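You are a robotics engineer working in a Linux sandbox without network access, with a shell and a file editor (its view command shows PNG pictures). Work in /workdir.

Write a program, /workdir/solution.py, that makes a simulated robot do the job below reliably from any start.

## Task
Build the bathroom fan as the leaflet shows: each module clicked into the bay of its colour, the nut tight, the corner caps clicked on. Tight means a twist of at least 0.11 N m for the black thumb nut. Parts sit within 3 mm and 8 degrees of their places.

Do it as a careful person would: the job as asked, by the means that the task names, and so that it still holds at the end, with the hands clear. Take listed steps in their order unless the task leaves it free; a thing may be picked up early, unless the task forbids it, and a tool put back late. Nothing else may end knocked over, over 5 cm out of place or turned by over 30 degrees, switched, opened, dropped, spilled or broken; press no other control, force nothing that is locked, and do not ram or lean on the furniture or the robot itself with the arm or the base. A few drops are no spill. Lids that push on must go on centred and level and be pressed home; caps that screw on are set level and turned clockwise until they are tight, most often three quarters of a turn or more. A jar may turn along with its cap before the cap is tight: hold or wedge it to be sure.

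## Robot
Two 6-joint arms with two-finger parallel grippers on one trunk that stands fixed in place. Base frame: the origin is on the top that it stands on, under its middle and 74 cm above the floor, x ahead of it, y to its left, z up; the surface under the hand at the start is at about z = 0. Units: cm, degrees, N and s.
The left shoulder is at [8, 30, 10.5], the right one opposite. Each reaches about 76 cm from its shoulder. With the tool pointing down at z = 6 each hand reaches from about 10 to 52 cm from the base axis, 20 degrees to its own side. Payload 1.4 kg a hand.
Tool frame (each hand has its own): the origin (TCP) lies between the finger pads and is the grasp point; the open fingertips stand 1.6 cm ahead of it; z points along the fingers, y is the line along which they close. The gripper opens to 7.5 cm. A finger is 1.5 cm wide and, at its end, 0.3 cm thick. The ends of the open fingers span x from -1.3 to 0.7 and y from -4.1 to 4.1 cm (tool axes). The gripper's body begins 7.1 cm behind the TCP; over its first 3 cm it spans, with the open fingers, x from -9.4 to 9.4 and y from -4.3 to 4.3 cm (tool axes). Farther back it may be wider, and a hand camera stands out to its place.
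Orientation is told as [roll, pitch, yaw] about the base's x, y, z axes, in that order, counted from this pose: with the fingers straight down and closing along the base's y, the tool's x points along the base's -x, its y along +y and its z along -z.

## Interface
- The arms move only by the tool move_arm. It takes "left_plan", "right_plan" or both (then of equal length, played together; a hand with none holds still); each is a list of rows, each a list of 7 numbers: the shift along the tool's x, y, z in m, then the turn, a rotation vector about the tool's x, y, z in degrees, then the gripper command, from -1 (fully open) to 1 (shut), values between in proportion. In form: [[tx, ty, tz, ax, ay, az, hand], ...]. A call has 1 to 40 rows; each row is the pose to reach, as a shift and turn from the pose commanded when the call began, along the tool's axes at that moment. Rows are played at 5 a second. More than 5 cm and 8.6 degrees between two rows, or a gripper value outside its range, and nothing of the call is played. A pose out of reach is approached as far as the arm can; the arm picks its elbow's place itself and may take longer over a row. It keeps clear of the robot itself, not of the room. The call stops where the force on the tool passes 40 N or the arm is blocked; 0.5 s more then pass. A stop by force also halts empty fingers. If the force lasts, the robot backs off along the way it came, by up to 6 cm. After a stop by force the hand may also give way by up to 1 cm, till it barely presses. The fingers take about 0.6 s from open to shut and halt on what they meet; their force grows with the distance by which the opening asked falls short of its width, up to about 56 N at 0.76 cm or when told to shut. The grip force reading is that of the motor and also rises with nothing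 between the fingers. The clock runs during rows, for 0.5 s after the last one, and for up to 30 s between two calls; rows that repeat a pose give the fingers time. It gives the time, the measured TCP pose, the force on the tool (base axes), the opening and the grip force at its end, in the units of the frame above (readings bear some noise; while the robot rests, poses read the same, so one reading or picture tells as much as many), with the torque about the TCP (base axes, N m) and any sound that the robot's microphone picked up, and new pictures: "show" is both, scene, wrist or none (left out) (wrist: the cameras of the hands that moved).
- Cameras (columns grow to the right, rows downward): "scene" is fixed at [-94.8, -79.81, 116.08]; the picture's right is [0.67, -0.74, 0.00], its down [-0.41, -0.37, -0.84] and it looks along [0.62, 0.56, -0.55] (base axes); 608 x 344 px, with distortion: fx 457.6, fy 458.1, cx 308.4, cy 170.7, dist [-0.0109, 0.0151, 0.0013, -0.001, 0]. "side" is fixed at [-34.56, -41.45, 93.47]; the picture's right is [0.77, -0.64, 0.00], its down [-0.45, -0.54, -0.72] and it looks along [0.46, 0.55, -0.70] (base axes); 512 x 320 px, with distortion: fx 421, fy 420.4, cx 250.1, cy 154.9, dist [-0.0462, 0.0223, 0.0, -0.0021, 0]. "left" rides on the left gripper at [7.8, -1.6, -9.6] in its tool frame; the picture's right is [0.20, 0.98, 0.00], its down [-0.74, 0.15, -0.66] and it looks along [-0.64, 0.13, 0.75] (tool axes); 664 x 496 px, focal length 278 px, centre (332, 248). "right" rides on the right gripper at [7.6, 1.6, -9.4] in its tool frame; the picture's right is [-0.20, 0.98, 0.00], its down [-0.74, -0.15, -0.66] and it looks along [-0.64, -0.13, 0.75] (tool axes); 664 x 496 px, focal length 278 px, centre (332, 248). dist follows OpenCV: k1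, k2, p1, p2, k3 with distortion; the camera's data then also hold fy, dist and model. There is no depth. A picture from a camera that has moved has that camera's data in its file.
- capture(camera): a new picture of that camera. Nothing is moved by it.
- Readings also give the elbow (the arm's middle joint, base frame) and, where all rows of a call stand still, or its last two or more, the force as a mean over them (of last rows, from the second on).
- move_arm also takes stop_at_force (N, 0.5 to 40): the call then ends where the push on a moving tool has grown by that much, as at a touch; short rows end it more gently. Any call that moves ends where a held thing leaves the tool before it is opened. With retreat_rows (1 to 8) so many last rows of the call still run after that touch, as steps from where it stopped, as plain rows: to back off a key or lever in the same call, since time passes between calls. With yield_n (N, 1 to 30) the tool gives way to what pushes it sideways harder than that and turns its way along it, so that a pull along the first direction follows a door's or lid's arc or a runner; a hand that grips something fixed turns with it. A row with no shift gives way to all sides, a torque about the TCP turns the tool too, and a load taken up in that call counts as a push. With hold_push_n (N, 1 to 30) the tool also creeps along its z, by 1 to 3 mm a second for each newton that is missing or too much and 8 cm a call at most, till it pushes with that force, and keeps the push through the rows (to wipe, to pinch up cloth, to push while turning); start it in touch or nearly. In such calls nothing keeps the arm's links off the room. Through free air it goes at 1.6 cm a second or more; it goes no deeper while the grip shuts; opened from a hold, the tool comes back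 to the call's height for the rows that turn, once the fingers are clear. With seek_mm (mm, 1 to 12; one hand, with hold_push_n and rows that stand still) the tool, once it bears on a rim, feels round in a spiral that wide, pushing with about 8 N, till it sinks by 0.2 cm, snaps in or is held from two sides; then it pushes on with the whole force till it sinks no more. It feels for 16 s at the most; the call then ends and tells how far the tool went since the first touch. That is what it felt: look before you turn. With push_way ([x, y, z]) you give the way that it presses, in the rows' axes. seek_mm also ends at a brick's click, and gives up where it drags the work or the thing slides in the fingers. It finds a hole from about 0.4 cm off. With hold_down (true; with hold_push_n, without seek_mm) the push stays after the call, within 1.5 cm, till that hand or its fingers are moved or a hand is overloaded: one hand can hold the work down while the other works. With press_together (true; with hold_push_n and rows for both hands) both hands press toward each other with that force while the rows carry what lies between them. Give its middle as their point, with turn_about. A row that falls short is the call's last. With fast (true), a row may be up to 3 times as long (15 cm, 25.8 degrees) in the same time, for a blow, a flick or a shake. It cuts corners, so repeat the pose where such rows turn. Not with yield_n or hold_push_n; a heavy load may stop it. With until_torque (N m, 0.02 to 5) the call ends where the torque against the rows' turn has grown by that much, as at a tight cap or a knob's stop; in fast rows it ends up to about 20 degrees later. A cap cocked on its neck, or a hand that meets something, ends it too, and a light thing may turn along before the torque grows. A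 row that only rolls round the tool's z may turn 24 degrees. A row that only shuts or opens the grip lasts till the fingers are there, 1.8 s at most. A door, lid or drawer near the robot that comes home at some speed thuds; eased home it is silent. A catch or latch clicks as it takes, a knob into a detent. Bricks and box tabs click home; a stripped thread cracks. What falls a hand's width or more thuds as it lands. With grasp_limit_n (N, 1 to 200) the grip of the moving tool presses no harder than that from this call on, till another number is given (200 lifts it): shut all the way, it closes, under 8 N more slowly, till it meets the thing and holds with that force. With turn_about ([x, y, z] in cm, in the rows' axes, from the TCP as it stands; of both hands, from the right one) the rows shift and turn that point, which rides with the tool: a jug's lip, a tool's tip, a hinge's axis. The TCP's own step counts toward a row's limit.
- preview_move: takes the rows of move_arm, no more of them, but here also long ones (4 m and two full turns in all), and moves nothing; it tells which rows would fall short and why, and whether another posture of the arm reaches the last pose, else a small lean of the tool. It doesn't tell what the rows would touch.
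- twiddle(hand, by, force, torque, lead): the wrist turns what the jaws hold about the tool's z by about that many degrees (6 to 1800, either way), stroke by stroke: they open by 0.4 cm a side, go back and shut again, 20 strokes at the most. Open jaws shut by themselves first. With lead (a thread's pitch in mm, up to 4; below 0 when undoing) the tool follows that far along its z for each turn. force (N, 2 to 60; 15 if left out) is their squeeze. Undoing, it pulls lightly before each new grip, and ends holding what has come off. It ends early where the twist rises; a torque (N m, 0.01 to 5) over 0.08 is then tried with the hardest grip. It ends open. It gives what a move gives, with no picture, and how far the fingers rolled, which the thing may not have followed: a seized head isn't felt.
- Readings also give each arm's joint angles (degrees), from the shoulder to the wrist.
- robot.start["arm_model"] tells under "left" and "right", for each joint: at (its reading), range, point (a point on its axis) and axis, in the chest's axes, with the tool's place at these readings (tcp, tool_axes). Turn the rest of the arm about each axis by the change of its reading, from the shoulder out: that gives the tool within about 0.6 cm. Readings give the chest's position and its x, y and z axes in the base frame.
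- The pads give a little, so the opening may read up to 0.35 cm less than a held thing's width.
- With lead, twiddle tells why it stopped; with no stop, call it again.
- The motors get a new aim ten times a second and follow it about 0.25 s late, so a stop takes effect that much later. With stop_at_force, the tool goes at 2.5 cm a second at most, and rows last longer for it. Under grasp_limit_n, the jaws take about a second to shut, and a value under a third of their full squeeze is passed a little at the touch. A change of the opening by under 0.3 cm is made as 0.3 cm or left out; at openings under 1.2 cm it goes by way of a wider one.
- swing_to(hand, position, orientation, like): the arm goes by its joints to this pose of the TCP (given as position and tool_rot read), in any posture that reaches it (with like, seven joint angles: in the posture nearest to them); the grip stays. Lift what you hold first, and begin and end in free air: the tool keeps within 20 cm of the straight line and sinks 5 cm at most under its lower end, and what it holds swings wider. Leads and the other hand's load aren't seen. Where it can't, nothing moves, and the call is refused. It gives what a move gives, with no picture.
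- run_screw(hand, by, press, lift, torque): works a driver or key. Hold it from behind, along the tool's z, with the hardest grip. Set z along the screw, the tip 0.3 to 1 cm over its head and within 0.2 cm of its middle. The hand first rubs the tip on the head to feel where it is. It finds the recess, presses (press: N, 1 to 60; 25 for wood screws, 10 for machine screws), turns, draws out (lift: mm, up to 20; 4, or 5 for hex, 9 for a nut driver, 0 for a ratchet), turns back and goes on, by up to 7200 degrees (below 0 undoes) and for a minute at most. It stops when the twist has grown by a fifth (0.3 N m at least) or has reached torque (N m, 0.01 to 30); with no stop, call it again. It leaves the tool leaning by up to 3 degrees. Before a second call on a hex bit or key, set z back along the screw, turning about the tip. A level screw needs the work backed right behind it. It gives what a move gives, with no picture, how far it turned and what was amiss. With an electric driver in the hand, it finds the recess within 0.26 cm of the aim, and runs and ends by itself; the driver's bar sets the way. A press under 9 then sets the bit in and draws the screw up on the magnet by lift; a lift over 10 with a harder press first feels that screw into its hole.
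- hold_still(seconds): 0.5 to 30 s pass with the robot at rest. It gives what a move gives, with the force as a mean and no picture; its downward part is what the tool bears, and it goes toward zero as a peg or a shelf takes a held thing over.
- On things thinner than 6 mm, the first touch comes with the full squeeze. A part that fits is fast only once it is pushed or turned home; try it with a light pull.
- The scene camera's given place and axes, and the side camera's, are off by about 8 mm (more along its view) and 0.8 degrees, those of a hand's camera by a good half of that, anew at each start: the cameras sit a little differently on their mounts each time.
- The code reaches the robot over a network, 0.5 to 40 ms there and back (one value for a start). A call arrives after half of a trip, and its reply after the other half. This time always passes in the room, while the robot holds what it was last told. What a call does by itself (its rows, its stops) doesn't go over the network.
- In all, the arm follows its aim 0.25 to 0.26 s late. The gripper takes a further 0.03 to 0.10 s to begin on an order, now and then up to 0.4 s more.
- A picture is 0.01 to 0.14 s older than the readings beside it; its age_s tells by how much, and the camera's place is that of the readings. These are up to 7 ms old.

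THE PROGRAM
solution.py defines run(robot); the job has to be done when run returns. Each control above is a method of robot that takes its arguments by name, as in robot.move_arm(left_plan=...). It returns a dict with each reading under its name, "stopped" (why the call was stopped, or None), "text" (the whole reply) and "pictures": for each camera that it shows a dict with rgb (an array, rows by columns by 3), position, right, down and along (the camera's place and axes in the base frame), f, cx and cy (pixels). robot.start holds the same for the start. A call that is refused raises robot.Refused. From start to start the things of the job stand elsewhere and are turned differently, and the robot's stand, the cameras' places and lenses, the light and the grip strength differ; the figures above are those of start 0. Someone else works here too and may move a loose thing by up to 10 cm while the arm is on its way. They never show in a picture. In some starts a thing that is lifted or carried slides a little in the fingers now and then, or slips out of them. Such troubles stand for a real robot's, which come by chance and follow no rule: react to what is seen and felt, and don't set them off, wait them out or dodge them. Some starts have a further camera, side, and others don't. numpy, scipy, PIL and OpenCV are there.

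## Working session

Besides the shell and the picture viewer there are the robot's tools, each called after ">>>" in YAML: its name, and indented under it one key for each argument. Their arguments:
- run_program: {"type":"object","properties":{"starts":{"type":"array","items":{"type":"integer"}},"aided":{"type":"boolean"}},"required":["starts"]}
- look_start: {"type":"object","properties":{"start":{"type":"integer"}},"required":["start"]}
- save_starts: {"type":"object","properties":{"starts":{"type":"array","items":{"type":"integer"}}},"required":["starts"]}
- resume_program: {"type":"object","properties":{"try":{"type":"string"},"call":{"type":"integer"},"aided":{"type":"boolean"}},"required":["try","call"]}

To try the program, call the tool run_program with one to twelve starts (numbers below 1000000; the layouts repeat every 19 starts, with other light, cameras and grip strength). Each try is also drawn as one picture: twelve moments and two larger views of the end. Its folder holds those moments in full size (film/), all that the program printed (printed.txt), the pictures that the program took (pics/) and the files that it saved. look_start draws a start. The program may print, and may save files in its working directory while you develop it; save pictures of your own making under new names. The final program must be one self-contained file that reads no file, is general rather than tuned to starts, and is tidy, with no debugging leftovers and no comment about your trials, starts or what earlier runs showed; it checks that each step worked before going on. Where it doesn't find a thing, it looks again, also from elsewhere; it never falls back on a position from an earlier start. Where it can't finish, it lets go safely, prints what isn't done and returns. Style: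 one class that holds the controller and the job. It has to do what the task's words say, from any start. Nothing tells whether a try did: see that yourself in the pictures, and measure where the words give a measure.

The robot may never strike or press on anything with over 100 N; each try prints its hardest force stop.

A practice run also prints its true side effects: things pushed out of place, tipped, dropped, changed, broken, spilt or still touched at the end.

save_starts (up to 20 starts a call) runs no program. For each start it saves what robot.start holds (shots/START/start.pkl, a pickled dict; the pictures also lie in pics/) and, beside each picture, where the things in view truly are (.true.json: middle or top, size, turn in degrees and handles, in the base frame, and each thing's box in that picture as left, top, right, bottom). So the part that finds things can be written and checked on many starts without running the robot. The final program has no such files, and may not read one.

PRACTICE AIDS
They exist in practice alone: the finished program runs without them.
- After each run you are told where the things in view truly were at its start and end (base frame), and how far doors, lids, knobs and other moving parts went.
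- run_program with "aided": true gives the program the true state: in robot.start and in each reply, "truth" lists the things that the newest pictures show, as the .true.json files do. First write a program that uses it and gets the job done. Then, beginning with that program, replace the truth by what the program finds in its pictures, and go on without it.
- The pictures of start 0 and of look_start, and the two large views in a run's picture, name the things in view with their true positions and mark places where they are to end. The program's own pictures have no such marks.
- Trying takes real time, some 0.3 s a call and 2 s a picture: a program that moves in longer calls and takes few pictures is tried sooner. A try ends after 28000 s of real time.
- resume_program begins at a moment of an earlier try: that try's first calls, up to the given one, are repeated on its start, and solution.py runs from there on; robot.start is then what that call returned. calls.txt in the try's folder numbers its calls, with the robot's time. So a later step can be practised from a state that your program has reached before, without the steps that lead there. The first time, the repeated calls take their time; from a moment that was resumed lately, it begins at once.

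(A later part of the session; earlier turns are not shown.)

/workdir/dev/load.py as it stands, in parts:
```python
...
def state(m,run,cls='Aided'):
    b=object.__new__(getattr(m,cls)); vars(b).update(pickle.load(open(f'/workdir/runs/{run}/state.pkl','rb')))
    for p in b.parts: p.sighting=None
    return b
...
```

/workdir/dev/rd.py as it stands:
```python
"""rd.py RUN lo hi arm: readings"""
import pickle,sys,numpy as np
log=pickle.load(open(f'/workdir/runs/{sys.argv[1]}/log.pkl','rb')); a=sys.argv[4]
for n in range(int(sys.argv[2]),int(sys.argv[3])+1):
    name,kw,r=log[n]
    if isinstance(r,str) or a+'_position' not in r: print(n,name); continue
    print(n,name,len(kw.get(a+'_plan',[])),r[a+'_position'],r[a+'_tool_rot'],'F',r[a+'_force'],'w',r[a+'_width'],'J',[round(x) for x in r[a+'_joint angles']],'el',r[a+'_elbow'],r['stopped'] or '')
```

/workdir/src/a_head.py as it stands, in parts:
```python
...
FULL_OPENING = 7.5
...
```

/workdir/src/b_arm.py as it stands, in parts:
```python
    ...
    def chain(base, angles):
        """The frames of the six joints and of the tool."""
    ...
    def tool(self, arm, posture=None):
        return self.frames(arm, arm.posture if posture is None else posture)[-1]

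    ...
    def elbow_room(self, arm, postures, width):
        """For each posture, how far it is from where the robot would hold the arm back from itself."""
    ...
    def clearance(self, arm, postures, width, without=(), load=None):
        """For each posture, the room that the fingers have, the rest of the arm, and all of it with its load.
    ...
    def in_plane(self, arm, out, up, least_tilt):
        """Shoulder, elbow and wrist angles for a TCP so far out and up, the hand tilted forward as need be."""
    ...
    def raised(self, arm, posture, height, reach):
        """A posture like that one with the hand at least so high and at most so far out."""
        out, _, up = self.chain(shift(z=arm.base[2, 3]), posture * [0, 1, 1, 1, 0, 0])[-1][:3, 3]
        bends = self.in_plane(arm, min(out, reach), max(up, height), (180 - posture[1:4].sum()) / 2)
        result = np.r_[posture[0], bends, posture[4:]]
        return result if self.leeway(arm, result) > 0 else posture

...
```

```bash
cd /workdir; sed -n 465,557p src/f_job.py; tail -40 runs/051_start214/dev.txt | cut -c1-220
```

```text
    # ------------------------------------------------------------------ the job

    def recover(self, arm):
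        """Brings a hand up into free air, and puts aside what it still holds."""
        load = arm.load
        if load and (self.clicked or load.part.fitted):
            load.part.fitted = True
            self.release(arm)
        elif load and arm.width < load.width - 0.6:
            self.lose(load.part, self.tool(arm))
            arm.load = None
        elif not load and arm.grip == 1 and arm.width > 0.5:
            self.set_opening(arm, arm.width + 1.0)
        self.make_room(arm, [arm.width])
        if arm.load:
            load.width = arm.width
            self.put_aside(arm)
            self.lose(load.part, load.part.pose)

    def persist(self, step, *arguments):
        """Repeats a step till it tells that it has worked, and recovers from each setback on the way."""
        for attempt in range(16):
            try:
                if attempt:
                    self.recover(self.worker)
                if step(*arguments):
                    return
            except (self.Setback, self.robot.Refused) as setback:
                print("Setback:", setback)
        raise self.Stuck("there were too many setbacks")

    def get_bearings(self):
        """Charts the table, finds the housing and the parts, and learns the errors of the arm at work."""
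        pictures, views = self.robot.start["pictures"], []
        fixed = [name for name in ("scene", "side") if name in pictures]
        if not self.surveys:
            views = [self.fixed_view(pictures[name]) for name in fixed]
            for view in views + [self.view_of(arm, self.robot.start) for arm in self.arms]:
                self.chart(view)
        for arm in self.arms:
            self.tuck(arm)
        for name in fixed:
            views.append(self.fixed_view(self.robot.capture(camera=name)["pictures"][name]))
            self.chart(views[-1])
        self.find_housing(views)
        self.learn_arm(self.worker)
        self.locate(self.parts, 40)
        return True

    def fit(self, part):
        """Finds a part, fetches it and makes it fast; gives False if something else had to be done first."""
        if not part.fitted:
            self.clicked = False
            self.insist_on(part)
            way = self.fetch(part)
            if way is None:
                return False
            part.seat = upright(np.linalg.solve(self.housing.pose, way.goal))
            self.put_in(way.arm, part)
        if part.kind == "nut":
            self.tighten(self.worker, part)
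        if KINDS[part.kind].clicks and not self.clicked:
            self.press_top(self.worker, part)
            if not self.clicked:
                self.take_back(self.worker, part)
                raise self.Setback(f"the {part.kind} part doesn't click")
        return True

    def set_down(self, arm):
        """Lowers what a hand holds on whatever lies under it, and lets go of it."""
        for _ in range(40 if arm.load else 0):
            height = self.tool(arm)[2, 3]
            self.push(arm, shift(z=-0.8) @ self.tool(arm), 0, rocks=0)
            if self.tool(arm)[2, 3] > height - 0.3:
                return self.release(arm)

    def build(self):
        """Does the job as far as it can be done, leaves the hands empty and clear, and reports."""
        steps = list(self.parts)
        try:
            self.persist(self.get_bearings)
            while steps:
                self.persist(self.fit, steps[0])
                del steps[0]
        except Exception as trouble:
            print("Stopped:", trouble)
        for step in (self.recover, self.set_down, self.tuck):
            try:
                step(self.worker)
            except Exception as trouble:
                print("While withdrawing:", trouble)
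        print("Not done: " + ", ".join(part.kind for part in steps) if steps else "The fan is built.")
#450 black q0.95 n78 off 0.13 0.03 -0.10 0.1 1.8 0.4
#450 housing q0.83 n115 off 0.02 0.19 -0.04 0.2 -0.1 -0.0
#451 black q0.90 n74 off -0.00 0.00 -0.01 0.0 0.2 -0.0
#451 black q0.90 n74 off 0.11 0.04 -0.08 0.4 1.7 0.6
#451 housing q0.85 n103 off 0.01 0.19 -0.03 0.2 -0.1 -0.1
#452   bear black h0.15 F2 c0.0 -> Fz 5 at [0.09 0.04 0.09] None
#453   bear (press) F9 c0.0 Fz 10 [-0.08  0.02 -0.07 -0.03  0.18 -0.19]
  #454 move_arm: heard: snap
#454   bear (press) F14 c0.0 Fz 14 [-0.12  0.05 -0.24  0.08  0.47 -0.04]
#460 orange q0.93 n50 off 0.05 -1.18 -0.05 0.0 0.1 1.6
#457 ===== pick orange left cost 7.8 tilt 35 w 4.8 t=828 [ 29.88 -15.33] -> [35.07  9.56  7.4 ]
#463 orange q0.98 n53 off 0.14 0.08 0.04 -0.0 0.0 0.6
#463   MISS [-0.08 -0.12 -0.22] elbow 61 True
#464 orange q1.00 n54 off -0.05 -0.06 0.01 -0.1 0.0 -0.2
#464   MISS [0.22 0.16 0.16] elbow 61 True
#465 orange q1.00 n54 off 0.02 -0.00 0.03 -0.0 0.0 0.4
#465   MISS [ 0.03 -0.01 -0.01] elbow 60 True
#467 orange q0.92 n33 off 0.01 0.01 0.01 -0.0 0.6 0.2
#467 orange q0.92 n33 off 0.02 0.00 0.01 -0.0 0.7 0.1
Setback: no clear way leads to the housing
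  #468 move_arm: left hand out of reach, approached as far as the arm can: row 2 (row 2: the arm would meet the other arm; short by 1.2 cm and 0.0 degrees)
Traceback (most recent call last):
  File "solution.py", line 2058, in persist
    return super().persist(*a)
           ~~~~~~~~~~~~~~~^^^^
  File "solution.py", line 1923, in persist
    self.recover(self.worker)
    ~~~~~~~~~~~~^^^^^^^^^^^^^
  File "solution.py", line 1915, in recover
    self.put_aside(arm)
    ~~~~~~~~~~~~~~^^^^^
  File "solution.py", line 1690, in put_aside
    raise self.Stuck(f"there is no room to set the {load.part.kind} part down")
<run_path>.FanBuilder.Stuck: there is no room to set the orange part down
Stopped: there is no room to set the orange part down
  #470 move_arm: left hand out of reach, approached as far as the arm can: row 2 (row 2: the arm would meet the other arm; short by 1.5 cm and 1.0 degrees)
While withdrawing: there is no room to set the orange part down
  #476 move_arm: left hand out of reach, approached as far as the arm can: row 3 (row 3: the arm would meet the other arm; short by 0.6 cm and 0.0 degrees)
Not done: orange, green, grille, cap, cap, cap, cap
STUCK
```

```bash
cd /workdir; cat dev/v4.py; cat dev/ex11.py | head -40; python3 dev/rd.py 051_start214 455 470 left; python3 dev/rd.py 051_start214 395 460 right | tail -5; grep -n "tuck\|noway\|park" runs/051_start214/dev.txt | head -30
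```

```text
from v1 import *
def ready(b,v):
    v.rgb=cv2.imdecode(v.png,1).astype(np.float32); v.image=b.vivid(v.rgb); return b.placed(v)
def around(b,v,size=330,gamma=0.6,pts=None,half=3.0):
    px=b.pixels(v,carried(v.tool,np.array([[0,0,1.5]])))[0]; h=half*v.f/14; k=size/2/h
    M=np.array([[-k,0,size/2+k*px[0]],[0,-k,size/2+k*px[1]]])
    im=cv2.warpAffine((255*(v.rgb[...,::-1]/255.)**gamma).astype(np.uint8),M,(size,size),flags=cv2.INTER_CUBIC)
    if pts is not None:
        for p in b.pixels(v,pts)@M[:,:2].T+M[:,2]: cv2.circle(im,tuple(np.round(p*8).astype(int)),6,(0,0,255),-1,cv2.LINE_AA,3)
    cv2.putText(im,str(v.n),(3,14),0,0.5,(0,0,255),1)
    return im
if __name__=='__main__':
    b=state(m,sys.argv[1]); lo,hi=map(int,sys.argv[2:4]); ims=[]
    for v in b.kept:
        if lo<=v.n<=hi:
            ready(b,v); pts=None
            if v.load:
                pose=v.tool@v.load.pose
                e,_=b.visible_edges(v,v.load.part,pose,b.screens(v,v.load.part)); pts=carried(pose,e[:,:3])
            ims.append(around(b,v,pts=pts,half=float(sys.argv[4]) if len(sys.argv)>4 else 3.0))
    mont(ims[:12],'/workdir/viz/m.png',4)
STATE = '/workdir/runs/043_start150/state.pkl'
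def topple(b, arm, yaw):
    """Test rig: lays the upright motor down with its shaft towards about that bearing."""
    part = b.parts[0]
    b.insist_on(part)
    holds = [h for h in b.holds(arm, part) if 24 < 180 - slant(h.grasp) < 41]
    for way in holds:
        if b.approach(part, way):
            break
    b.pick(part, way)
    load = arm.load
    spots = b.free_spots(part, [arm])[:60:6]
    options = [(s @ shift(z=2.06) @ turn('z', yaw + d) @ turn('y', t) @ turn('z', r), abs(d) / 5 + (90 - t) / 5 + i / 5) for i, s in enumerate(spots) for d in (0, -15, 15, -30, 30) for t in (58, 66, 74) for r in range(0, 360, 15)]
    poses = np.array([o[0] for o in options]); tools = poses @ np.linalg.inv(load.pose)
    ok = np.abs(tools[:, 2, 1]) < 0.15
    poses, tools, c = poses[ok], tools[ok], np.array([o[1] for o in options])[ok]
    c = c + b.awkwardness(arm, tools, np.full(len(tools), 5.2), [2.5], part)
    for k in np.argsort(c)[:10]:
        if np.isfinite(c[k]) and b.carry(arm, poses[k], 2.5):
            b.glide(arm, shift(z=0.1) @ tools[k])
            b.set_opening(arm, 5.6); arm.load = None
            b.glide(arm, b.above(arm, b.tool(arm), 6.0))
            b.lose(part, poses[k]); print('TOPPLED at', poses[k][:3, 3], 'shaft', poses[k][:3, 2])
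            return
    print('cannot topple'); b.put_aside(arm)


def main(b, spy):
    for arm in b.arms:
        b.take_readings(arm, spy.start)
        arm.command = arm.parked = arm.posture
        arm.adrift, arm.load = True, None
        arm.grip = 1.0 if arm.width < 1 else -1.0
    arm = b.worker = b.arms[0]
    b.realign(arm)
    for s in b.surveys: s.spent = False
    part = b.parts[0]
    part.moves = 0
    b.lose(part, b.tool(arm))
    def stand(part):
455 move_arm 17 [40.85, 3.58, 9.79] [1.5, -25.5, -3.5] F [-0.9, 0.6, 3.7] w 2.77 J [40, 26, 0, 79, 55, 106, 34] el [16.39, 21.2, 34.21] 
456 move_arm 2 [40.83, 3.65, 9.66] [1.8, -25.3, -3.5] F [-0.1, 0.9, 0.7] w 3.78 J [40, 26, 0, 79, 55, 106, 34] el [16.5, 21.23, 34.21] 
457 move_arm 5 [40.78, 3.64, 13.73] [1.5, -25.5, -3.5] F [-0.3, -0.1, -0.4] w 3.78 J [40, 26, 0, 70, 64, 106, 34] el [16.5, 21.09, 34.09] 
458 move_arm 2 [40.82, 3.69, 13.73] [1.5, -25.5, -3.4] F [-1.8, 0.6, -2.3] w 4.79 J [40, 26, 0, 70, 64, 106, 34] el [16.5, 21.09, 34.09] 
459 preview_move
460 move_arm 17 [29.38, -14.73, 6.79] [2.3, -34.3, -12.4] F [-0.9, 4.5, -0.5] w 4.79 J [68, 43, 0, 61, 58, 119, 52] el [13.4, 11.49, 29.9] 
461 move_arm 3 [29.44, -16.41, 5.36] [0.9, -34.6, -10.4] F [-0.6, 3.9, 0.2] w 4.79 J [69, 47, 0, 57, 57, 120, 54] el [13.7, 10.2, 28.49] 
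462 move_arm 2 [29.51, -16.61, 4.62] [0.3, -34.9, -10.0] F [0.6, -0.3, 2.1] w 4.79 J [69, 47, 0, 59, 55, 120, 54] el [13.69, 10.09, 28.47] 
463 move_arm 10 [29.42, -16.48, 2.67] [1.4, -34.6, -10.3] F [0.3, -2.5, 1.2] w 4.79 J [69, 48, 0, 61, 53, 120, 54] el [13.8, 9.78, 28.1] 
464 move_arm 10 [29.36, -16.25, 2.16] [2.3, -34.5, -10.3] F [-0.9, 2.2, 0.1] w 4.79 J [69, 48, 0, 61, 53, 120, 55] el [13.8, 9.69, 28.01] 
465 move_arm 10 [29.43, -16.43, 2.44] [2.0, -34.6, -10.5] F [-0.8, 1.6, -0.5] w 4.79 J [69, 48, 0, 60, 53, 120, 54] el [13.8, 9.69, 28.01] 
466 move_arm 2 [29.43, -16.4, 2.44] [2.1, -34.6, -10.6] F [-0.7, 2.4, 0.4] w 3.08 J [69, 49, 0, 60, 53, 120, 54] el [13.8, 9.69, 28.01] 
467 move_arm 4 [29.42, -16.29, 4.9] [2.7, -34.3, -10.9] F [-0.3, 2.4, -2.2] w 3.08 J [69, 49, 0, 55, 59, 120, 54] el [13.81, 9.59, 27.89] 
468 move_arm 4 [29.41, -16.26, 5.65] [2.7, -34.3, -10.9] F [-0.4, 1.8, -2.4] w 3.08 J [69, 49, 0, 53, 61, 120, 54] el [13.82, 9.6, 27.99] 
469 swing_to 0 [29.39, -16.26, 5.61] [2.7, -34.3, -10.9] F [-0.6, 2.5, -0.2] w 3.08 J [69, 49, 0, 53, 61, 120, 54] el [13.79, 9.61, 27.89] 
470 move_arm 4 [29.26, -16.18, 6.06] [3.0, -34.1, -11.2] F [-0.3, 3.7, -3.0] w 3.08 J [69, 49, 0, 52, 62, 120, 54] el [13.79, 9.6, 28.0] 
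456 move_arm 0 [28.51, -25.25, 30.95] [-0.1, -39.0, 12.0] F [0.1, -0.4, -0.5] w 7.51 J [12, -20, 0, 81, 80, 90, 0] el [-1.0, -31.5, 35.31] 
457 move_arm 0 [28.51, -25.25, 30.95] [-0.1, -39.0, 12.0] F [-0.2, -0.4, -0.9] w 7.51 J [12, -20, 0, 81, 80, 90, 0] el [-1.0, -31.5, 35.31] 
458 move_arm 0 [28.51, -25.25, 30.95] [-0.1, -39.0, 12.0] F [-0.3, 0.0, 0.7] w 7.51 J [12, -20, 0, 81, 80, 90, 0] el [-1.0, -31.5, 35.31] 
459 preview_move
460 move_arm 0 [28.51, -25.25, 30.95] [-0.1, -39.0, 12.0] F [-0.5, 0.5, 0.3] w 7.51 J [12, -20, 0, 81, 80, 90, 0] el [-1.0, -31.5, 35.31] 
661:    raise self.Stuck(f"there is no room to set the {load.part.kind} part down")
662:<run_path>.FanBuilder.Stuck: there is no room to set the orange part down
```

```bash
cd /workdir; grep -h "=====\|Setback\|meet" runs/051_start205/dev.txt | cut -c1-200; echo; grep -h "=====\|Setback\|meet" runs/051_start220/dev.txt | cut -c1-200; echo; grep -h "=====\|Setback\|meet" runs/051_start207/dev.txt | cut -c1-200; echo; grep -h "=====\|Setback\|meet" runs/051_start214/dev.txt | cut -c1-200; ls runs/051_start214 runs/051_start214/film
```

```text
  #53 move_arm: right hand out of reach, approached as far as the arm can: row 3 (row 3: the arm would meet the other arm; short by 1.9 cm and 4.0 degrees)
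Setback: the arm was stopped on its way
#89 ===== pick motor left cost 4.1 tilt 10 w 5.7 t=195 [16.25 47.44] -> [26.72 25.18  1.8 ]
#109 ===== pick impeller left cost 0.1 tilt 0 w 4.8 t=242 [24.83 67.6 ] -> [26.71 25.17  5.5 ]
#131 ===== pick nut left cost 0.1 tilt 0 w 3.8 t=291 [22.9  -1.83] -> [26.71 25.17  8.5 ]
#459 ===== pick blue left cost 0.6 tilt 0 w 3.4 t=816 [33.02 10.66] -> [26.71 19.06  7.4 ]
#484 ===== pick black left cost 15.0 tilt 15 w 3.4 t=880 [ 9.69 18.27] -> [26.72 31.3   7.4 ]
#507 ===== pick orange left cost 10.7 tilt 35 w 3.4 t=935 [45.06 -6.31] -> [20.6  25.19  7.4 ]
#548 ===== pick green left cost 0.9 tilt 0 w 3.4 t=1068 [29.58 -4.1 ] -> [32.83 25.17  7.4 ]
#575 ===== pick grille left cost 0.2 tilt 0 w 5.5 t=1129 [34.2  47.77] -> [26.72 25.18  7.6 ]
#596 ===== pick cap left cost 5.6 tilt 0 w 3.2 t=1178 [23.3   2.16] -> [20.12 31.77  9.8 ]
#620 ===== pick cap left cost 5.4 tilt 15 w 3.2 t=1238 [24.53 11.24] -> [20.1  18.59  9.8 ]
#640 ===== pick cap left cost 3.3 tilt 0 w 3.2 t=1282 [31.73  6.56] -> [33.28 18.58  9.8 ]
#661 ===== pick cap left cost 2.7 tilt 0 w 3.2 t=1327 [22.8   2.18] -> [33.3  31.76  9.8 ]
Setback: the cap part isn't where it was
#670 ===== pick cap left cost 13.9 tilt 30 w 0.0 t=1343 [16.   24.69] -> DRAG [-3.06 -7.39  0.  ]
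#694 ===== pick cap left cost 15.2 tilt 35 w 0.0 t=1401 [16.03 24.82] -> DRAG [-3.06 -7.39  0.  ]
#717 ===== pick cap left cost 4.0 tilt 5 w 3.2 t=1448 [13.5 18.1] -> [33.3  31.76  9.8 ]

#32 ===== pick motor left cost 2.7 tilt 10 w 5.7 t=67 [44.3  19.19] -> [34.85  3.65  1.8 ]
#52 ===== pick impeller left cost 1.8 tilt 10 w 4.8 t=109 [50.92 16.39] -> [34.85  3.65  5.5 ]
#70 ===== pick nut left cost 0.9 tilt 5 w 3.8 t=147 [23.68 21.51] -> [34.85  3.65  8.5 ]
#414 ===== pick blue right cost 3.9 tilt 15 w 3.4 t=700 [1.75 9.72] -> [28.81  3.59  7.4 ]
#438 ===== pick black right cost 5.4 tilt 25 w 3.4 t=756 [ 30.85 -10.19] -> [41.05  3.54  7.4 ]
#460 ===== pick orange right cost 7.0 tilt 30 w 4.8 t=804 [ 7.76 -2.84] -> [34.96  9.69  7.4 ]
#482 ===== pick green left cost 4.9 tilt 25 w 3.4 t=859 [37.47 16.65] -> [34.9  -2.55  7.4 ]
#508 ===== pick grille right cost 6.2 tilt 35 w 5.5 t=926 [58.4  -4.99] -> [34.93  3.56  7.6 ]
#533 ===== pick cap right cost 7.7 tilt 35 w 3.2 t=986 [ 41.43 -11.2 ] -> [41.54 10.11  9.8 ]
#554 ===== pick cap right cost 5.4 tilt 20 w 3.2 t=1034 [ 25.36 -13.12] -> [28.36 10.18  9.8 ]
#573 ===== pick cap right cost 5.6 tilt 20 w 3.2 t=1075 [15.93 20.02] -> [28.29 -3.    9.8 ]
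#594 ===== pick cap right cost 5.2 tilt 15 w 3.2 t=1123 [ 16.79 -17.23] -> [41.47 -3.07  9.8 ]

#36 ===== pick motor left cost 3.2 tilt 10 w 5.7 t=101 [13.61 46.57] -> [26.6  24.91  1.8 ]
#55 ===== pick impeller left cost 0.1 tilt 0 w 4.8 t=146 [20.7  67.11] -> [26.61 24.91  5.5 ]
Setback: the impeller part isn't where it was
#61 ===== pick impeller left cost 0.3 tilt 0 w 4.8 t=160 [15.06 65.72] -> [26.61 24.91  5.5 ]
#82 ===== pick nut left cost 1.1 tilt 0 w 3.8 t=203 [ 25.26 -13.11] -> [26.61 24.91  8.5 ]
#409 ===== pick blue left cost 3.7 tilt 0 w 3.4 t=732 [41.75 24.63] -> [26.62 18.79  7.4 ]
#438 ===== pick black left cost 18.9 tilt 31 w 0.0 t=794 [11.54 23.08] -> DRAG [ 1.31 -9.91  0.  ]
#455 ===== pick black left cost 1.0 tilt 5 w 3.4 t=834 [13.13 14.45] -> [26.59 31.03  7.4 ]
#477 ===== pick orange left cost 1.0 tilt 0 w 4.8 t=880 [15.65  4.66] -> [20.49 24.9   7.4 ]
#499 ===== pick green left cost 2.3 tilt 5 w 3.4 t=925 [ 19.73 -13.13] -> [32.73 24.93  7.4 ]
Setback: no clear way leads to the housing
#518 ===== pick green left cost 0.9 tilt 0 w 3.4 t=961 [ 6.1 56.6] -> [32.73 24.93  7.4 ]
#544 ===== pick grille left cost 0.9 tilt 0 w 5.5 t=1019 [26.99 48.58] -> [26.61 24.91  7.6 ]
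Setback: the grille part isn't held as it should be
#558 ===== pick grille left cost 6.4 tilt 0 w 5.5 t=1045 [27.14 48.25] -> [26.58 24.92  7.6 ]
#576 ===== pick cap left cost 4.2 tilt 5 w 3.2 t=1084 [24.71  5.48] -> [19.97 31.5   9.8 ]
#596 ===== pick cap left cost 7.4 tilt 0 w 3.2 t=1124 [42.15 20.48] -> [19.99 18.32  9.8 ]
#616 ===== pick cap left cost 5.4 tilt 5 w 3.2 t=1164 [41.6  34.47] -> [33.17 18.34  9.8 ]
#638 ===== pick cap left cost 4.5 tilt 0 w 3.2 t=1212 [ 31.55 -10.85] -> [33.15 31.52  9.8 ]

#35 ===== pick motor left cost 2.1 tilt 10 w 5.7 t=80 [41.91 17.89] -> [35.05  3.43  1.8 ]
#53 ===== pick impeller left cost 5.2 tilt 30 w 4.8 t=119 [58.3  11.93] -> [35.05  3.43  5.5 ]
#77 ===== pick nut left cost 1.1 tilt 5 w 3.8 t=178 [11.94 11.65] -> [35.05  3.43  8.5 ]
#403 ===== pick blue left cost 0.9 tilt 0 w 3.4 t=706 [ 4.53 12.46] -> [28.93  3.45  7.4 ]
Setback: the blue part isn't where it was
#408 ===== pick blue left cost 3.3 tilt 0 w 3.4 t=714 [-0.5  18.95] -> [28.93  3.45  7.4 ]
#433 ===== pick black left cost 12.1 tilt 25 w 4.5 t=772 [48.41  5.09] -> [41.17  3.41  7.4 ]
#457 ===== pick orange left cost 7.8 tilt 35 w 4.8 t=828 [ 29.88 -15.33] -> [35.07  9.56  7.4 ]
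Setback: no clear way leads to the housing
  #468 move_arm: left hand out of reach, approached as far as the arm can: row 2 (row 2: the arm would meet the other arm; short by 1.2 cm and 0.0 degrees)
  #470 move_arm: left hand out of reach, approached as far as the arm can: row 2 (row 2: the arm would meet the other arm; short by 1.5 cm and 1.0 degrees)
  #476 move_arm: left hand out of reach, approached as far as the arm can: row 3 (row 3: the arm would meet the other arm; short by 0.6 cm and 0.0 degrees)
runs/051_start214:
calls.txt
dev.txt
film
film.png
log.pkl
pics
printed.txt
solution.py
state.pkl

runs/051_start214/film:
00_0s.png
01_31s.png
02_72s.png
03_99s.png
04_143s.png
05_206s.png
06_287s.png
07_397s.png
08_547s.png
09_639s.png
10_748s.png
11_866s.png
```

View /workdir/runs/051_start214/film/11_866s.png

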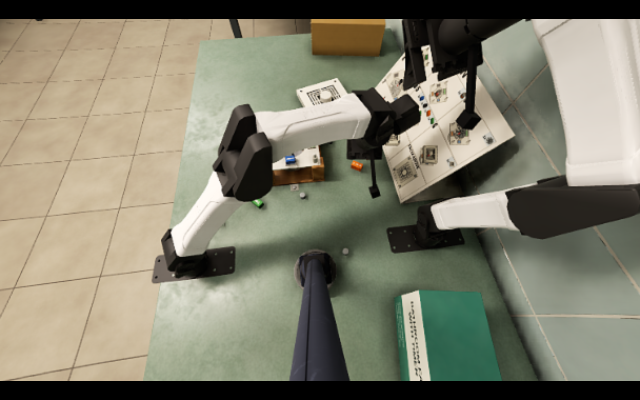

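```bash
cd /workdir; cat src/d_chart.py; cat dev/v1.py; sed -n 1,60p src/b_arm.py
```

```text
    # ------------------------------------------------------------------ charting the table

    def overhead(self, view, layers, height, step=1):
        """A picture, or layers made from it, as it falls on the map at that height; zero outside of it."""
        size = step * CELL
        to_world = np.array([[0, size, MAP_CORNER[0]], [size, 0, MAP_CORNER[1]], [0, 0, height], [0, 0, 1]])
        lens = np.array([[view.f, 0, view.centre[0]], [0, view.f, view.centre[1]], [0, 0, 1]])
        mapping = lens @ np.linalg.inv(view.camera)[:3] @ to_world
        rows, columns = np.indices([count // step for count in MAP_SHAPE], np.float32)
        x, y, depth = np.float32(mapping[:, 0, None, None] * columns + mapping[:, 1, None, None] * rows
                                 + mapping[:, 2, None, None])
        x[depth < 1] = -1e4
        return cv2.remap(layers, x / np.maximum(depth, 1), y / np.maximum(depth, 1), cv2.INTER_LINEAR)

    def on_chart(self, layer, points):
        return self.sample(np.float32(layer), (points[..., :2] - MAP_CORNER)[..., ::-1])

    def past_known(self, view):
        """Which pixels of a view don't show the hand, its load, an arm's base plate or the housing."""
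        clear, solids = np.ones(view.rgb.shape[:2], np.uint8), []
        if view.arm:
            solids += [carried(view.tool, corners) for corners in self.hand_solids(view.width)]
            solids += [block_corners((*self.true_base(arm)[:2, 3], *BASE_PLATE)) for arm in self.arms]
        if view.arm and view.load:
            solids += [carried(view.tool @ view.load.pose, block_corners(block)) for block in BLOCKS[view.load.part.kind]]
        if view.arm and self.housing.pose is not None:
            solids.append(carried(self.housing.pose, block_corners(BLOCKS["housing"][0])))
        for corners in solids:
            outline = np.clip(self.pixels(view, corners), -1e4, 1e4).astype(np.int32)
            cv2.fillConvexPoly(clear, cv2.convexHull(outline), 0)
        return cv2.erode(clear, disc(5)) > 0

    def find_table(self, view):
        """Notes in a view which pixels show bare table: smooth patches of its tint, not of the wall's paler one."""
        view.tints = cv2.transform(np.log(cv2.GaussianBlur(view.rgb, (0, 0), 1.0) + 6), TINTS)
        view.clear = self.past_known(view)
        slopes = np.dstack([cv2.Sobel(view.tints, -1, k, 1 - k, scale=1 / 8) * np.float32([1, 2, 3]) for k in (0, 1)])
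        rows, columns = np.indices(view.clear.shape)
        rays = np.dstack([columns - view.centre[0], rows - view.centre[1], 0 * rows + view.f]) @ view.camera[:3, :3].T
        rays /= np.linalg.norm(rays, axis=2, keepdims=True)
        ground = view.camera[:3, 3] - rays * view.camera[2, 3] / np.minimum(rays[..., 2:], -0.35)
        smooth = view.clear & (np.linalg.norm(slopes, axis=2) < 0.045) & (rays[..., 2] < -0.35)
        known = self.on_chart(self.table, ground) > 0.9 if view.arm else np.linalg.norm(ground - [16, 0, 0], axis=2) < 24
        known &= smooth & (np.abs(view.tints[..., 1] - 0.19) < 0.11)
        tint = np.median(view.tints[known], 0) if known.sum() > 500 else None
        if view.arm:
            if known.sum() > 15000 or view.arm.table_tint is None:
                view.arm.table_tint = tint
            tint = view.arm.table_tint
        view.table, view.table_tint = np.zeros(smooth.shape, np.float32), tint
        if tint is not None:
            bright, green, warm = np.moveaxis(view.tints - tint, 2, 0)
            alike = (smooth & (bright > -1.3) & (green + 0.25 * np.maximum(bright, 0) > -0.06) & (green < 0.2)
                     & (view.tints[..., 1] > 0.04) & (np.abs(warm) < 0.04 + np.maximum(green, 0)))
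            _, patches = cv2.connectedComponents(cv2.morphologyEx(np.uint8(alike), cv2.MORPH_OPEN, disc(2)), connectivity=4)
            sizes, overlaps, greens, pallors = (np.bincount(patches.ravel(), layer.ravel())
                                                for layer in (alike, known, view.tints[..., 1], -green - 0.17 * bright))
            joined = (overlaps > np.clip(0.25 * sizes, 60, 2500)) & ((pallors < 0.025 * sizes) | (overlaps == overlaps[1:].max(initial=0)))
            green_enough = (sizes > view.f) & (greens > max(tint[1] - 0.025, 0.12) * sizes) & (pallors < 0.015 * sizes)
            view.table = np.float32((joined | green_enough)[patches] & (patches > 0))

    def chart(self, view=None):
        """Adds a view, and works out how far it is from each place to what may stand above each level."""
        if view is not None:
            self.find_table(view)
            self.surveys.append(Record(**{**vars(view), "rgb": None, "image": None, "tints": None, "spent": True}))
        blocked = np.ones((len(LEVELS),) + CHART.shape[:2], np.uint8)
        for survey in self.surveys:
            blur = self.vagueness(self.placed(survey).arm) if survey.arm else 0.015 * survey.camera[2, 3] + 1
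            for k, level in enumerate(LEVELS):
                if level < survey.camera[2, 3] - 4:
                    blocked[k:] &= 1 - cv2.erode(np.uint8(self.overhead(survey, survey.table, level, 4) > 0.7), disc(blur))
        self.table = blocked[0] == 0
        blocked &= self.block_distance(self.obstacles(), np.dstack([CHART, 0 * self.table])) > 1.5
        for arm in self.arms:
            blocked[2:] &= np.linalg.norm(CHART - arm.base[:2, 3], axis=2) > 15
        self.margins = []
        for layer, least in zip(blocked, (0, 1.5, 3.5, 3.5)):
            layer = cv2.morphologyEx(layer, cv2.MORPH_OPEN, disc(least))
            outside, inside = (cv2.distanceTransform(mask, cv2.DIST_L2, 5) for mask in (1 - layer, layer))
            self.margins.append(np.where(layer, 0.5 - inside, outside - 0.5))

    def unexplored_distance(self, points):
        """How far points are from the unexplored parts, taken as sheer walls and as slopes like the leaflet's."""
        beside = [self.on_chart(margin, points) for margin in self.margins]
        height = points[..., 2]
        sheer = np.min([np.where((aside > 0) & (height > top), np.hypot(aside, height - top), np.maximum(aside, height - top))
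                        for aside, top in zip(beside[1:], LEVELS[2:] + (np.inf,))], 0)
        return sheer, np.max([sheer, height - TALLEST, (height + 1.4 * beside[2]) / 1.72], 0)
from load import *
m=module('spy','aid'); globals().update({k:v for k,v in vars(m).items() if not k.startswith('__')})
from mont import mont
def crop(b,v,pose,kind,size=300,gamma=0.7,pts=None,pad=6):
    c=np.vstack([block_corners(k) for k in BLOCKS[kind]])
    px=b.pixels(v,carried(pose,c)); mid=(px.min(0)+px.max(0))/2; h=(px.max(0)-px.min(0)).max()/2+pad; k=size/2/h
    M=np.array([[-k,0,size/2+k*mid[0]],[0,-k,size/2+k*mid[1]]])
    im=cv2.warpAffine((255*(v.rgb[...,::-1]/255.)**gamma).astype(np.uint8),M,(size,size),flags=cv2.INTER_CUBIC)
    if pts is not None:
        for p in b.pixels(v,carried(pose,pts))@M[:,:2].T+M[:,2]: cv2.circle(im,tuple(np.round(p*8).astype(int)),6,(0,0,255),-1,cv2.LINE_AA,3)
    return im
def ready(b,v):
    v.rgb=(v.rgb if hasattr(v,'rgb') else v.image).astype(np.float32); v.image=b.vivid(v.rgb); return b.placed(v)
def views(run,kinds):
    b=state(m,run)
    for v in b.kept:
        if v.tag is not None and v.tag.kind in kinds:
            yield b,ready(b,v)
if __name__=='__main__':
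    ims=[]
    for run in ('013_start0','013_start2'):
        ims+=[crop(b,v,v.tag.pose,v.tag.kind) for b,v in views(run,sys.argv[2:])][::int(sys.argv[1])]
    mont(ims,'/workdir/viz/m.png',4)
    # ------------------------------------------------------------------ the arms' geometry

    def describe_arm(self, name, number):
        start = self.robot.start
        model, chest = start["arm_model"][name], np.array(start["chest position"])
        side = 1 if name == "left" else -1
        signs = np.array([-side, 1, 1, 1, side, side])
        limits = (np.delete(model["range"], 2, 0) - np.array([0, 0, 0, 0, 90, 0])[:, None]) * signs[:, None]
        arm = Record(name=name, side=side, limits=np.sort(limits, 1), grip=-1.0, load=None,
                     base=shift(*(chest + [*model["point"][0][:2], 0]).round(1)), trim=np.zeros(6),
                     unknowns=slice(3 + number * len(ARM_DOUBT), 3 + (number + 1) * len(ARM_DOUBT)),
                     fingers=[], table_tint=None, known=False, sights=0, adrift=True)
        picture = start["pictures"][name]
        arm.mount = np.linalg.inv(self.read_pose(arm, start)) @ self.stated_camera(picture)
        self.take_readings(arm, start)
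        arm.command = arm.home = arm.parked = arm.posture
        arm.lookouts = self.lookouts(arm)
        return arm

    @staticmethod
    def stated_camera(picture):
        pose = shift(*picture["position"])
        axes = np.transpose([picture["right"], picture["down"], picture["along"]])
        pose[:3, :3] = Rotation.from_matrix(axes).as_matrix()
        return pose

    @staticmethod
    def read_pose(arm, reply):
        roll, pitch, yaw = reply[arm.name + "_tool_rot"]
        return (shift(*reply[arm.name + "_position"]) @ turn("z", yaw) @ turn("y", pitch) @ turn("x", roll)
                @ FINGERS_DOWN)

    def take_readings(self, arm, reply):
        arm.posture = self.joints_for(np.linalg.inv(arm.base) @ self.read_pose(arm, reply))
        arm.width = reply[arm.name + "_width"]
        arm.stance = dict(position=reply[arm.name + "_position"], orientation=reply[arm.name + "_tool_rot"],
                          like=reply[arm.name + "_joint angles"])
        for sound in re.findall("snap|click|pop", reply["text"].partition("heard:")[2]):
            self.clicked = sound != "pop"

    @staticmethod
    def chain(base, angles):
        """The frames of the six joints and of the tool."""
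        a = np.moveaxis(angles, -1, 0)
        frames = [base @ turn("z", a[0])]
        for step in (shift(x=2.0) @ turn("y", a[1]), shift(z=UPPER_ARM) @ turn("y", a[2]),
                     shift(FOREARM[0], 0, FOREARM[1]) @ turn("y", a[3] - 180),
                     shift(z=-WRIST) @ turn("x", a[4]), turn("z", a[5]), FINGERS_DOWN @ shift(*TOOL)):
            frames.append(frames[-1] @ step)
        return frames

    @staticmethod
    def joints_for(pose):
        """The joint angles for tool poses told from the arm's base; NaN beyond its reach."""
        wrist = pose[..., :3, 3] - pose[..., :3, :3] @ TOOL
        bearing = np.degrees(np.arctan2(wrist[..., 1], wrist[..., 0]))
        rest = turn("z", -bearing) @ pose @ FINGERS_DOWN
        pitch = np.arctan2(rest[..., 0, 2], rest[..., 2, 2])
        out = np.hypot(wrist[..., 0], wrist[..., 1]) - 2.0 + WRIST * np.sin(pitch)
        up = wrist[..., 2] + WRIST * np.cos(pitch)
```

```bash
cd /workdir; ls shots | tr '\n' ' '; cd dev; python3 - <<'EOF'
import cv2,glob,numpy as np
ims=[]
for s in range(19):
    f=sorted(glob.glob(f'/workdir/shots/{s}/pics/*scene.png'))
    if not f: continue
    im=cv2.resize(cv2.imread(f[0]),(380,215)); cv2.putText(im,str(s),(3,14),0,0.5,(0,0,255),1); ims.append(im)
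while len(ims)%4: ims.append(ims[0]*0)
cv2.imwrite('/workdir/viz/m.png',np.vstack([np.hstack(ims[i:i+4]) for i in range(0,len(ims),4)]))
EOF
grep -n "TALLEST\|^MAST\|LEVELS\|LINK_BALLS\|ROOT_BALLS\|FOOT_BALLS\|BASE_BALLS\|HAND_BALLS" -A1 ../src/a_head.py | head -50
```

```text
0 1 10 11 12 13 14 15 16 17 18 2 201 3 4 5 6 7 8 9 32:HAND_BALLS = np.array(
33-    [[x, y, -7.8, 1.5] for x in (-1.0, -4.4, -7.8) for y in (-3.3, 0.0, 3.3)]
--
37:LINK_BALLS = np.array(
38-    [[1, 0, 0, 8, 3.4], [1, 0, 0, 14, 3.4], [1, 0, 0, 20, 3.6], [2, 0, 0, 0, 4.6], [2, -5.5, 0, 6, 3.8],
--
42:MAST = [(0, 0, 0, 0, 0, 4.5, 5.0), (-0.5, 0, 0, 0, 0, 2.4, 12.0), (-3.0, 0, 0, 0, 0, 2.6, 22.0), (-7.5, 0, 0, 0, 0, 4.0, 70.0)]
43-BASE_PLATE = (3.6, 10, 0, 0.3)                                  # under an arm: half x, half y, radius, top
--
45:FOOT_BALLS = np.array([[-1.0, 0, 2.0, 4.9], [0.5, 0, 3.2, 4.9], [0, 0, 8.5, 3.3]])
46:BASE_BALLS = np.array([[0.55, y, -6.3, 3.92] for y in np.linspace(-7.6, 7.6, 11)])
47:ROOT_BALLS = np.array([[0, 1.6, 0, 0.1, 5.2], [1, 0.6, 0, 27, 6.3]] + [[1, 1 - z / 10, 0, z, 4.15] for z in range(3, 23, 3)])
48-# What is unknown about an arm: base shift and tilt, joint offsets, sag, camera shift and turn.
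--
59:LEVELS, TALLEST = (0.0, 3.0, 9.0, 18.0), 28.0
60-# From the logarithms of red, green and blue to brightness, greenness and warmth.
```

View /workdir/viz/m.png

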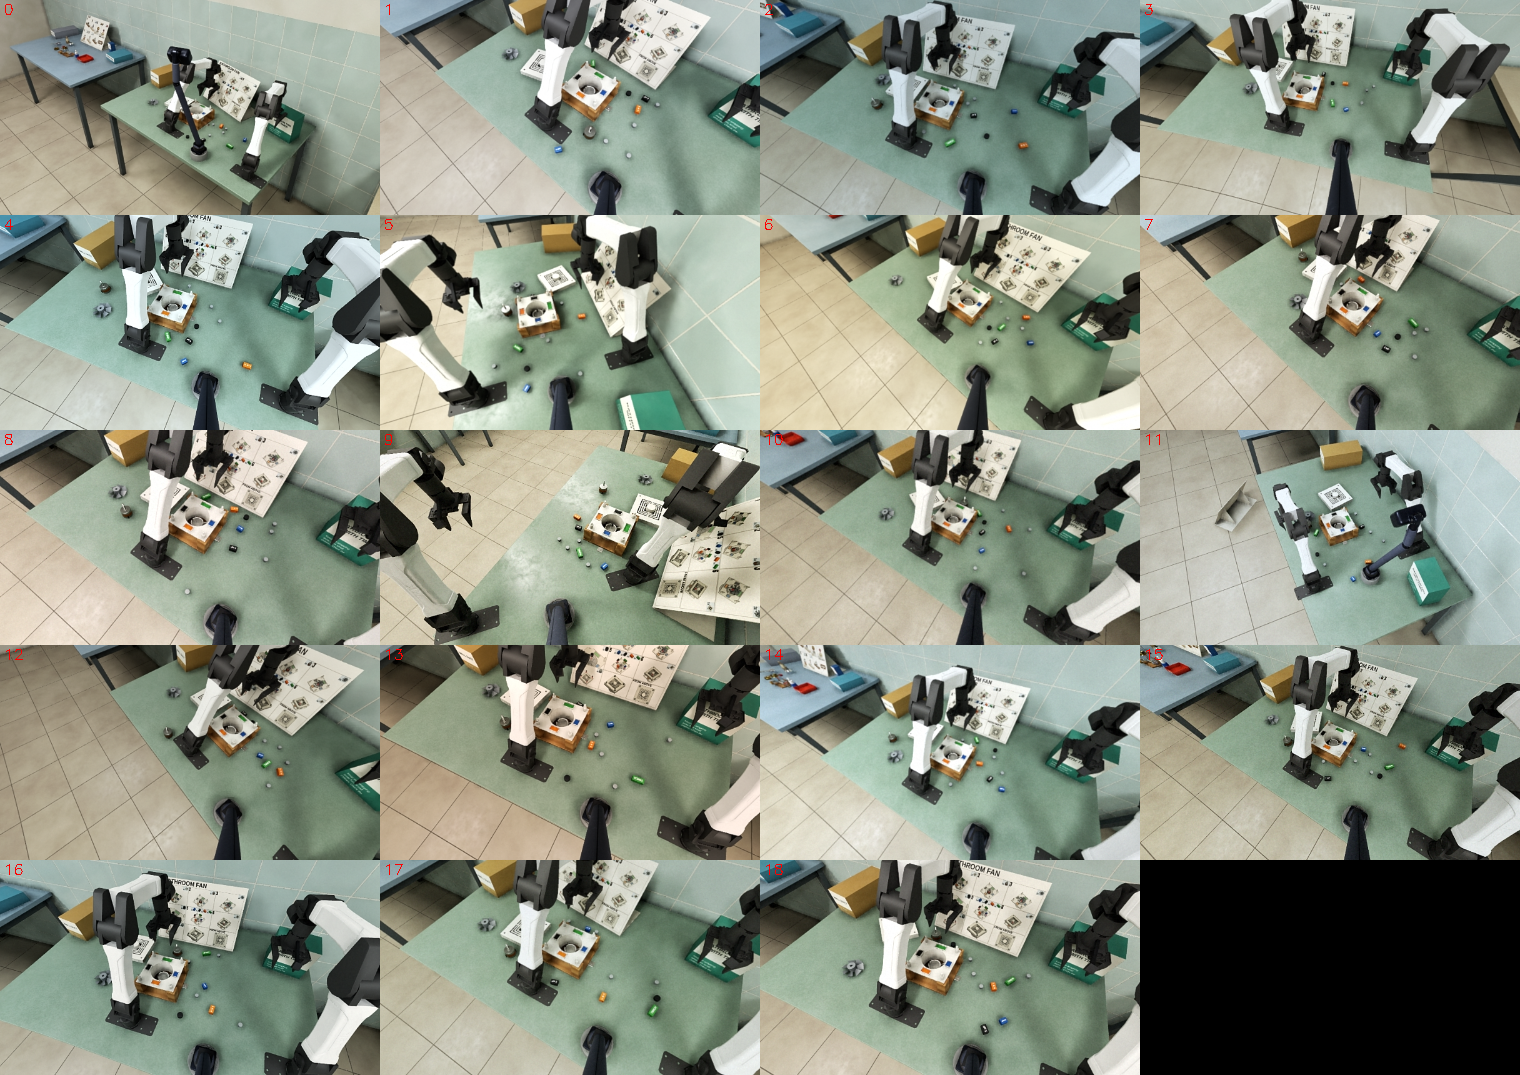

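```bash
cd /workdir/dev; cat > /tmp/t1.py <<'EOF'
import sys; sys.path.insert(0,'/workdir/dev')
from v4 import *
np.set_printoptions(precision=1,suppress=True,linewidth=200)
b=state(m,'051_start214')
L,R=b.arms
print(L.posture,R.parked,R.home)
P=np.array([-69,49,55,59,30,-54.]); P=L.posture
T=b.tool(L,P); print(T[:3,3])
lift=np.array([b.raised(L,P,h,99) for h in (3,6,8,12,16,21)])
for aside,out,up in ((0,23,31),(0,23,36),(0,23,42),(0,20,42),(0,18,42),(0,18,46),(0,15,44),(0,23,48),(15,19,31),(15,19,42),(30,19,42),(45,20,42),(60,23,42),(90,20,42)):
    p=np.r_[R.home[0]+R.side*aside,b.in_plane(R,float(out),float(up),0.0),0,0]
    R.parked=p
    fr=b.chain(R.base,p)
    c=b.clearance(R,p[None],FULL_OPENING)
    print(aside,out,up,p,'tcp',fr[-1][:3,3],'elbow',fr[2][:3,3],'wary %.1f all %.1f'%(c.wary[0],c.all[0]),'room',b.elbow_room(L,lift,3.1))
EOF
python3 /tmp/t1.py; cd ..; python3 dev/rd.py 051_start205 48 54 right;  python3 dev/rd.py 051_start205 48 54 left
```

```text
[-69.1  48.9  50.7  64.3  29.9  54.2] [ 11.8 -20.3  81.1  80.2   0.    0. ] [ 11.8  26.   74.2  81.7   0.4 -11.8]
[ 29.1 -15.9   6.2]
0 23 31 [ 11.8 -20.3  81.1  80.2   0.    0. ] tcp [ 28.5 -25.3  31. ] elbow [ -1.  -31.5  35.3] wary -7.2 all 0.6 room [-0.5 -0.9 -1.8 -3.5 -2.1  0.5]
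0 23 36 [ 11.8 -20.3  71.3  81.    0.    0. ] tcp [ 28.5 -25.3  36. ] elbow [ -1.  -31.5  35.3] wary -7.1 all 3.9 room [ 2.9  2.4  1.7 -0.7 -1.4  0.9]
0 23 42 [ 11.8 -19.9  60.5  79.4   0.    0. ] tcp [ 28.5 -25.3  42. ] elbow [ -0.9 -31.4  35.3] wary -7.2 all 8.8 room [7.5 7.  5.8 3.6 1.6 1.6]
0 20 42 [ 11.8 -23.7  60.8  82.9   0.    0. ] tcp [ 25.6 -25.9  42. ] elbow [ -2.4 -31.8  34.7] wary -5.9 all 8.2 room [7.6 7.1 6.  3.7 1.9 1.7]
0 18 42 [ 11.8 -29.4  65.5  81.    0.    0. ] tcp [ 23.6 -26.3  42. ] elbow [ -4.7 -32.2  33.5] wary -4.5 all 8.2 room [7.8 7.3 6.4 4.2 2.4 2.2]
0 18 46 [ 11.8 -25.4  54.1  82.4   0.    0. ] tcp [ 23.6 -26.3  46. ] elbow [ -3.1 -31.9  34.3] wary -4.5 all 9.1 room [8.4 8.7 8.8 6.8 5.1 3.9]
0 15 44 [ 11.8 -33.8  63.3  81.5   0.    0. ] tcp [ 20.7 -26.9  44. ] elbow [ -6.4 -32.6  32.4] wary -1.6 all 8.7 room [8.4 8.7 8.8 6.5 4.9 4.1]
0 23 48 [ 11.8 -18.1  49.7  76.4   0.    0. ] tcp [ 28.5 -25.3  48. ] elbow [ -0.1 -31.3  35.6] wary -6.7 all 9.2 room [8.4 8.7 8.8 7.7 5.9 4.2]
15 19 31 [ -3.2 -29.7  86.7  81.    0.    0. ] tcp [ 25.  -31.1  31. ] elbow [ -5.1 -29.4  33.4] wary -8.2 all 3.4 room [3.2 2.7 2.1 1.2 2.7 5.6]
15 19 42 [ -3.2 -28.4  65.8  79.6   0.    0. ] tcp [ 25.  -31.1  42. ] elbow [ -4.5 -29.4  33.7] wary -5.9 all 9.1 room [8.4 8.7 8.8 6.7 5.4 6. ]
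30 19 42 [-18.2 -28.4  65.8  79.6   0.    0. ] tcp [ 24.1 -35.9  42. ] elbow [ -4.  -26.7  33.7] wary -5.9 all 9.1 room [8.4 8.7 8.8 8.9 8.8 8.8]
45 20 42 [-33.2 -23.7  60.8  82.9   0.    0. ] tcp [ 22.7 -40.9  42. ] elbow [ -1.2 -25.3  34.7] wary -6.6 all 9.0 room [8.4 8.7 8.8 8.9 8.8 8.8]
60 23 42 [-48.2 -19.9  60.5  79.4   0.    0. ] tcp [ 21.3 -47.1  42. ] elbow [  1.3 -24.8  35.3] wary -9.5 all 9.1 room [8.4 8.7 8.8 8.9 8.8 8.8]
90 20 42 [-78.2 -23.7  60.8  82.9   0.    0. ] tcp [ 10.1 -49.6  42. ] elbow [  4.2 -21.6  34.7] wary -6.7 all 9.0 room [8.4 8.7 8.8 8.9 8.8 8.8]
48 preview_move
49 move_arm 8 [31.04, 11.34, 21.03] [-26.8, -17.0, 163.5] F [-1.5, -0.3, -2.2] w 7.49 J [56, 30, 0, 50, 77, 67, -99] el [14.51, -17.4, 33.29] 
50 preview_move
51 move_arm 9 [23.63, 11.67, 16.48] [-35.0, 11.1, 154.5] F [1.7, 2.4, 0.4] w 7.49 J [79, 12, 0, 94, 41, 107, -84] el [7.5, -22.6, 36.29] 
52 preview_move
53 move_arm 11 [24.38, 14.55, 21.5] [-42.6, 4.5, 148.8] F [-0.3, -3.9, -2.9] w 7.49 J [78, 15, 0, 82, 43, 106, -78] el [7.8, -21.5, 36.0] 
54 swing_to
48 preview_move
49 move_arm 0 [6.06, 50.24, 30.84] [0.2, -42.0, 89.8] F [0.9, 0.6, -0.1] w 7.49 J [-90, -28, 0, 87, 79, 90, 0] el [5.91, 19.6, 33.79] 
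50 preview_move
51 move_arm 0 [6.06, 50.23, 30.84] [0.2, -42.0, 89.8] F [0.2, 0.7, -0.3] w 7.49 J [-90, -28, 0, 87, 79, 90, 0] el [5.91, 19.6, 33.79] 
52 preview_move
53 move_arm 0 [6.06, 50.23, 30.85] [0.2, -42.0, 89.8] F [0.0, 0.0, 0.6] w 7.49 J [-90, -28, 0, 87, 79, 90, 0] el [5.91, 19.6, 33.79] 
54 swing_to
```

```bash
cd /workdir; cat dev/rd.py; sed -n 1,60p src/e_find.py
```

```text
"""rd.py RUN lo hi arm: readings"""
import pickle,sys,numpy as np
log=pickle.load(open(f'/workdir/runs/{sys.argv[1]}/log.pkl','rb')); a=sys.argv[4]
for n in range(int(sys.argv[2]),int(sys.argv[3])+1):
    name,kw,r=log[n]
    if isinstance(r,str) or a+'_position' not in r: print(n,name); continue
    print(n,name,len(kw.get(a+'_plan',[])),r[a+'_position'],r[a+'_tool_rot'],'F',r[a+'_force'],'w',r[a+'_width'],'J',[round(x) for x in r[a+'_joint angles']],'el',r[a+'_elbow'],r['stopped'] or '')
    # ------------------------------------------------------------------ choosing views

    def lookouts(self, arm, count=24000):
        """A wide choice of postures to take pictures from."""
        low, high = [-140, 14, 7, -12, -25, -110], [140, 54, 36, 35, 25, 110]
        bearing, out, up, tilt, lean, roll = np.random.default_rng(0).uniform(low, high, (count, 6)).T
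        bends = np.tile(self.in_plane(arm, *(values[:count // 24] for values in (out, up, tilt))), (24, 1))
        postures = np.c_[bearing, bends, lean, roll]
        return postures[self.leeway(arm, postures) > 4]

    def in_free_view(self, arm, postures, points):
        """For each posture, which of the points the camera sees past the open hand, and from how far."""
        tool = self.tool(arm, postures)
        eye = (tool @ self.true_mount(arm))[:, None, :3, 3]
        rays = np.float32(points - eye) @ np.float32(tool[:, :3, :3])
        ahead, aside = (np.degrees(np.arctan2(sign * rays[..., k], rays[..., 2])) for k, sign in ((0, -1), (1, arm.side)))
        free = (ahead > 4) & (aside > -38) & (aside < 42) & ((ahead < 33) | (ahead < 50) & (np.abs(aside - 8) < 14))
        distance = np.linalg.norm(rays, axis=-1)
        return free & (eye[..., 2] - points[..., 2] > 0.55 * distance), distance

    def vagueness(self, arm):
        """How far the hand may be from where it is believed to be."""
        return 2.0 / (1 + sum(sighting.view.arm is arm for sighting in self.sightings))

    def safest(self, arm, postures, daring=12):
        """Those of the postures, not looked from before, that keep clear of all, or else reach least into the unknown."""
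        for survey in self.surveys:
            if survey.arm is arm and survey.spent:
                postures = postures[np.abs(postures - survey.posture).max(1) > 12]
        if not len(postures):
            return postures
        room = self.clearance(arm, postures, FULL_OPENING)
        wary = np.where(room.all > 2 + self.vagueness(arm), room.wary, -np.inf)
        return postures[wary > min(1.5, max(np.sort(wary)[-12:][0], -daring))]

    def view_from(self, arm, postures):
        """Takes a picture from the first of the postures that the arm can get to; None if there is none."""
        self.engage(arm)
        self.reset_opening(arm, FULL_OPENING)
        for posture in postures[:8]:
            reply = self.travel(arm, posture, look=True)
            if reply is not None:
                return self.view_of(arm, reply)
        return None

    def facing(self, arm, point, nearest, farthest, daring=12):
        """Safe postures from which the camera sees a point from so far, past what stands on the table."""
        free, distance = self.in_free_view(arm, arm.lookouts, point[None])
        postures = arm.lookouts[(free & (distance > nearest) & (distance < farthest))[:, 0]][:900]
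        eyes = (self.tool(arm, postures) @ self.true_mount(arm))[:, None, :3, 3]
        lines = point + (eyes - point) * np.linspace(0.25, 0.9, 10)[:, None]
        trunk = np.array([(*arm.base[:2, 3], 0, 0, 0, 4.6, 30.0)])
        return self.safest(arm, postures[self.block_distance(np.vstack([self.obstacles(), trunk]), lines).min(1) > 1.5], daring)

    def arms_near(self, point):
        """The arms, the one that is handier for that point first."""
        return sorted(self.arms, key=lambda arm: max(np.linalg.norm(arm.base[:2, 3] - point[:2]), 42) - 6 * (arm is self.worker))

    def explore(self):
        """Takes the picture that shows most of what is still worth a look; None if nothing is."""
```

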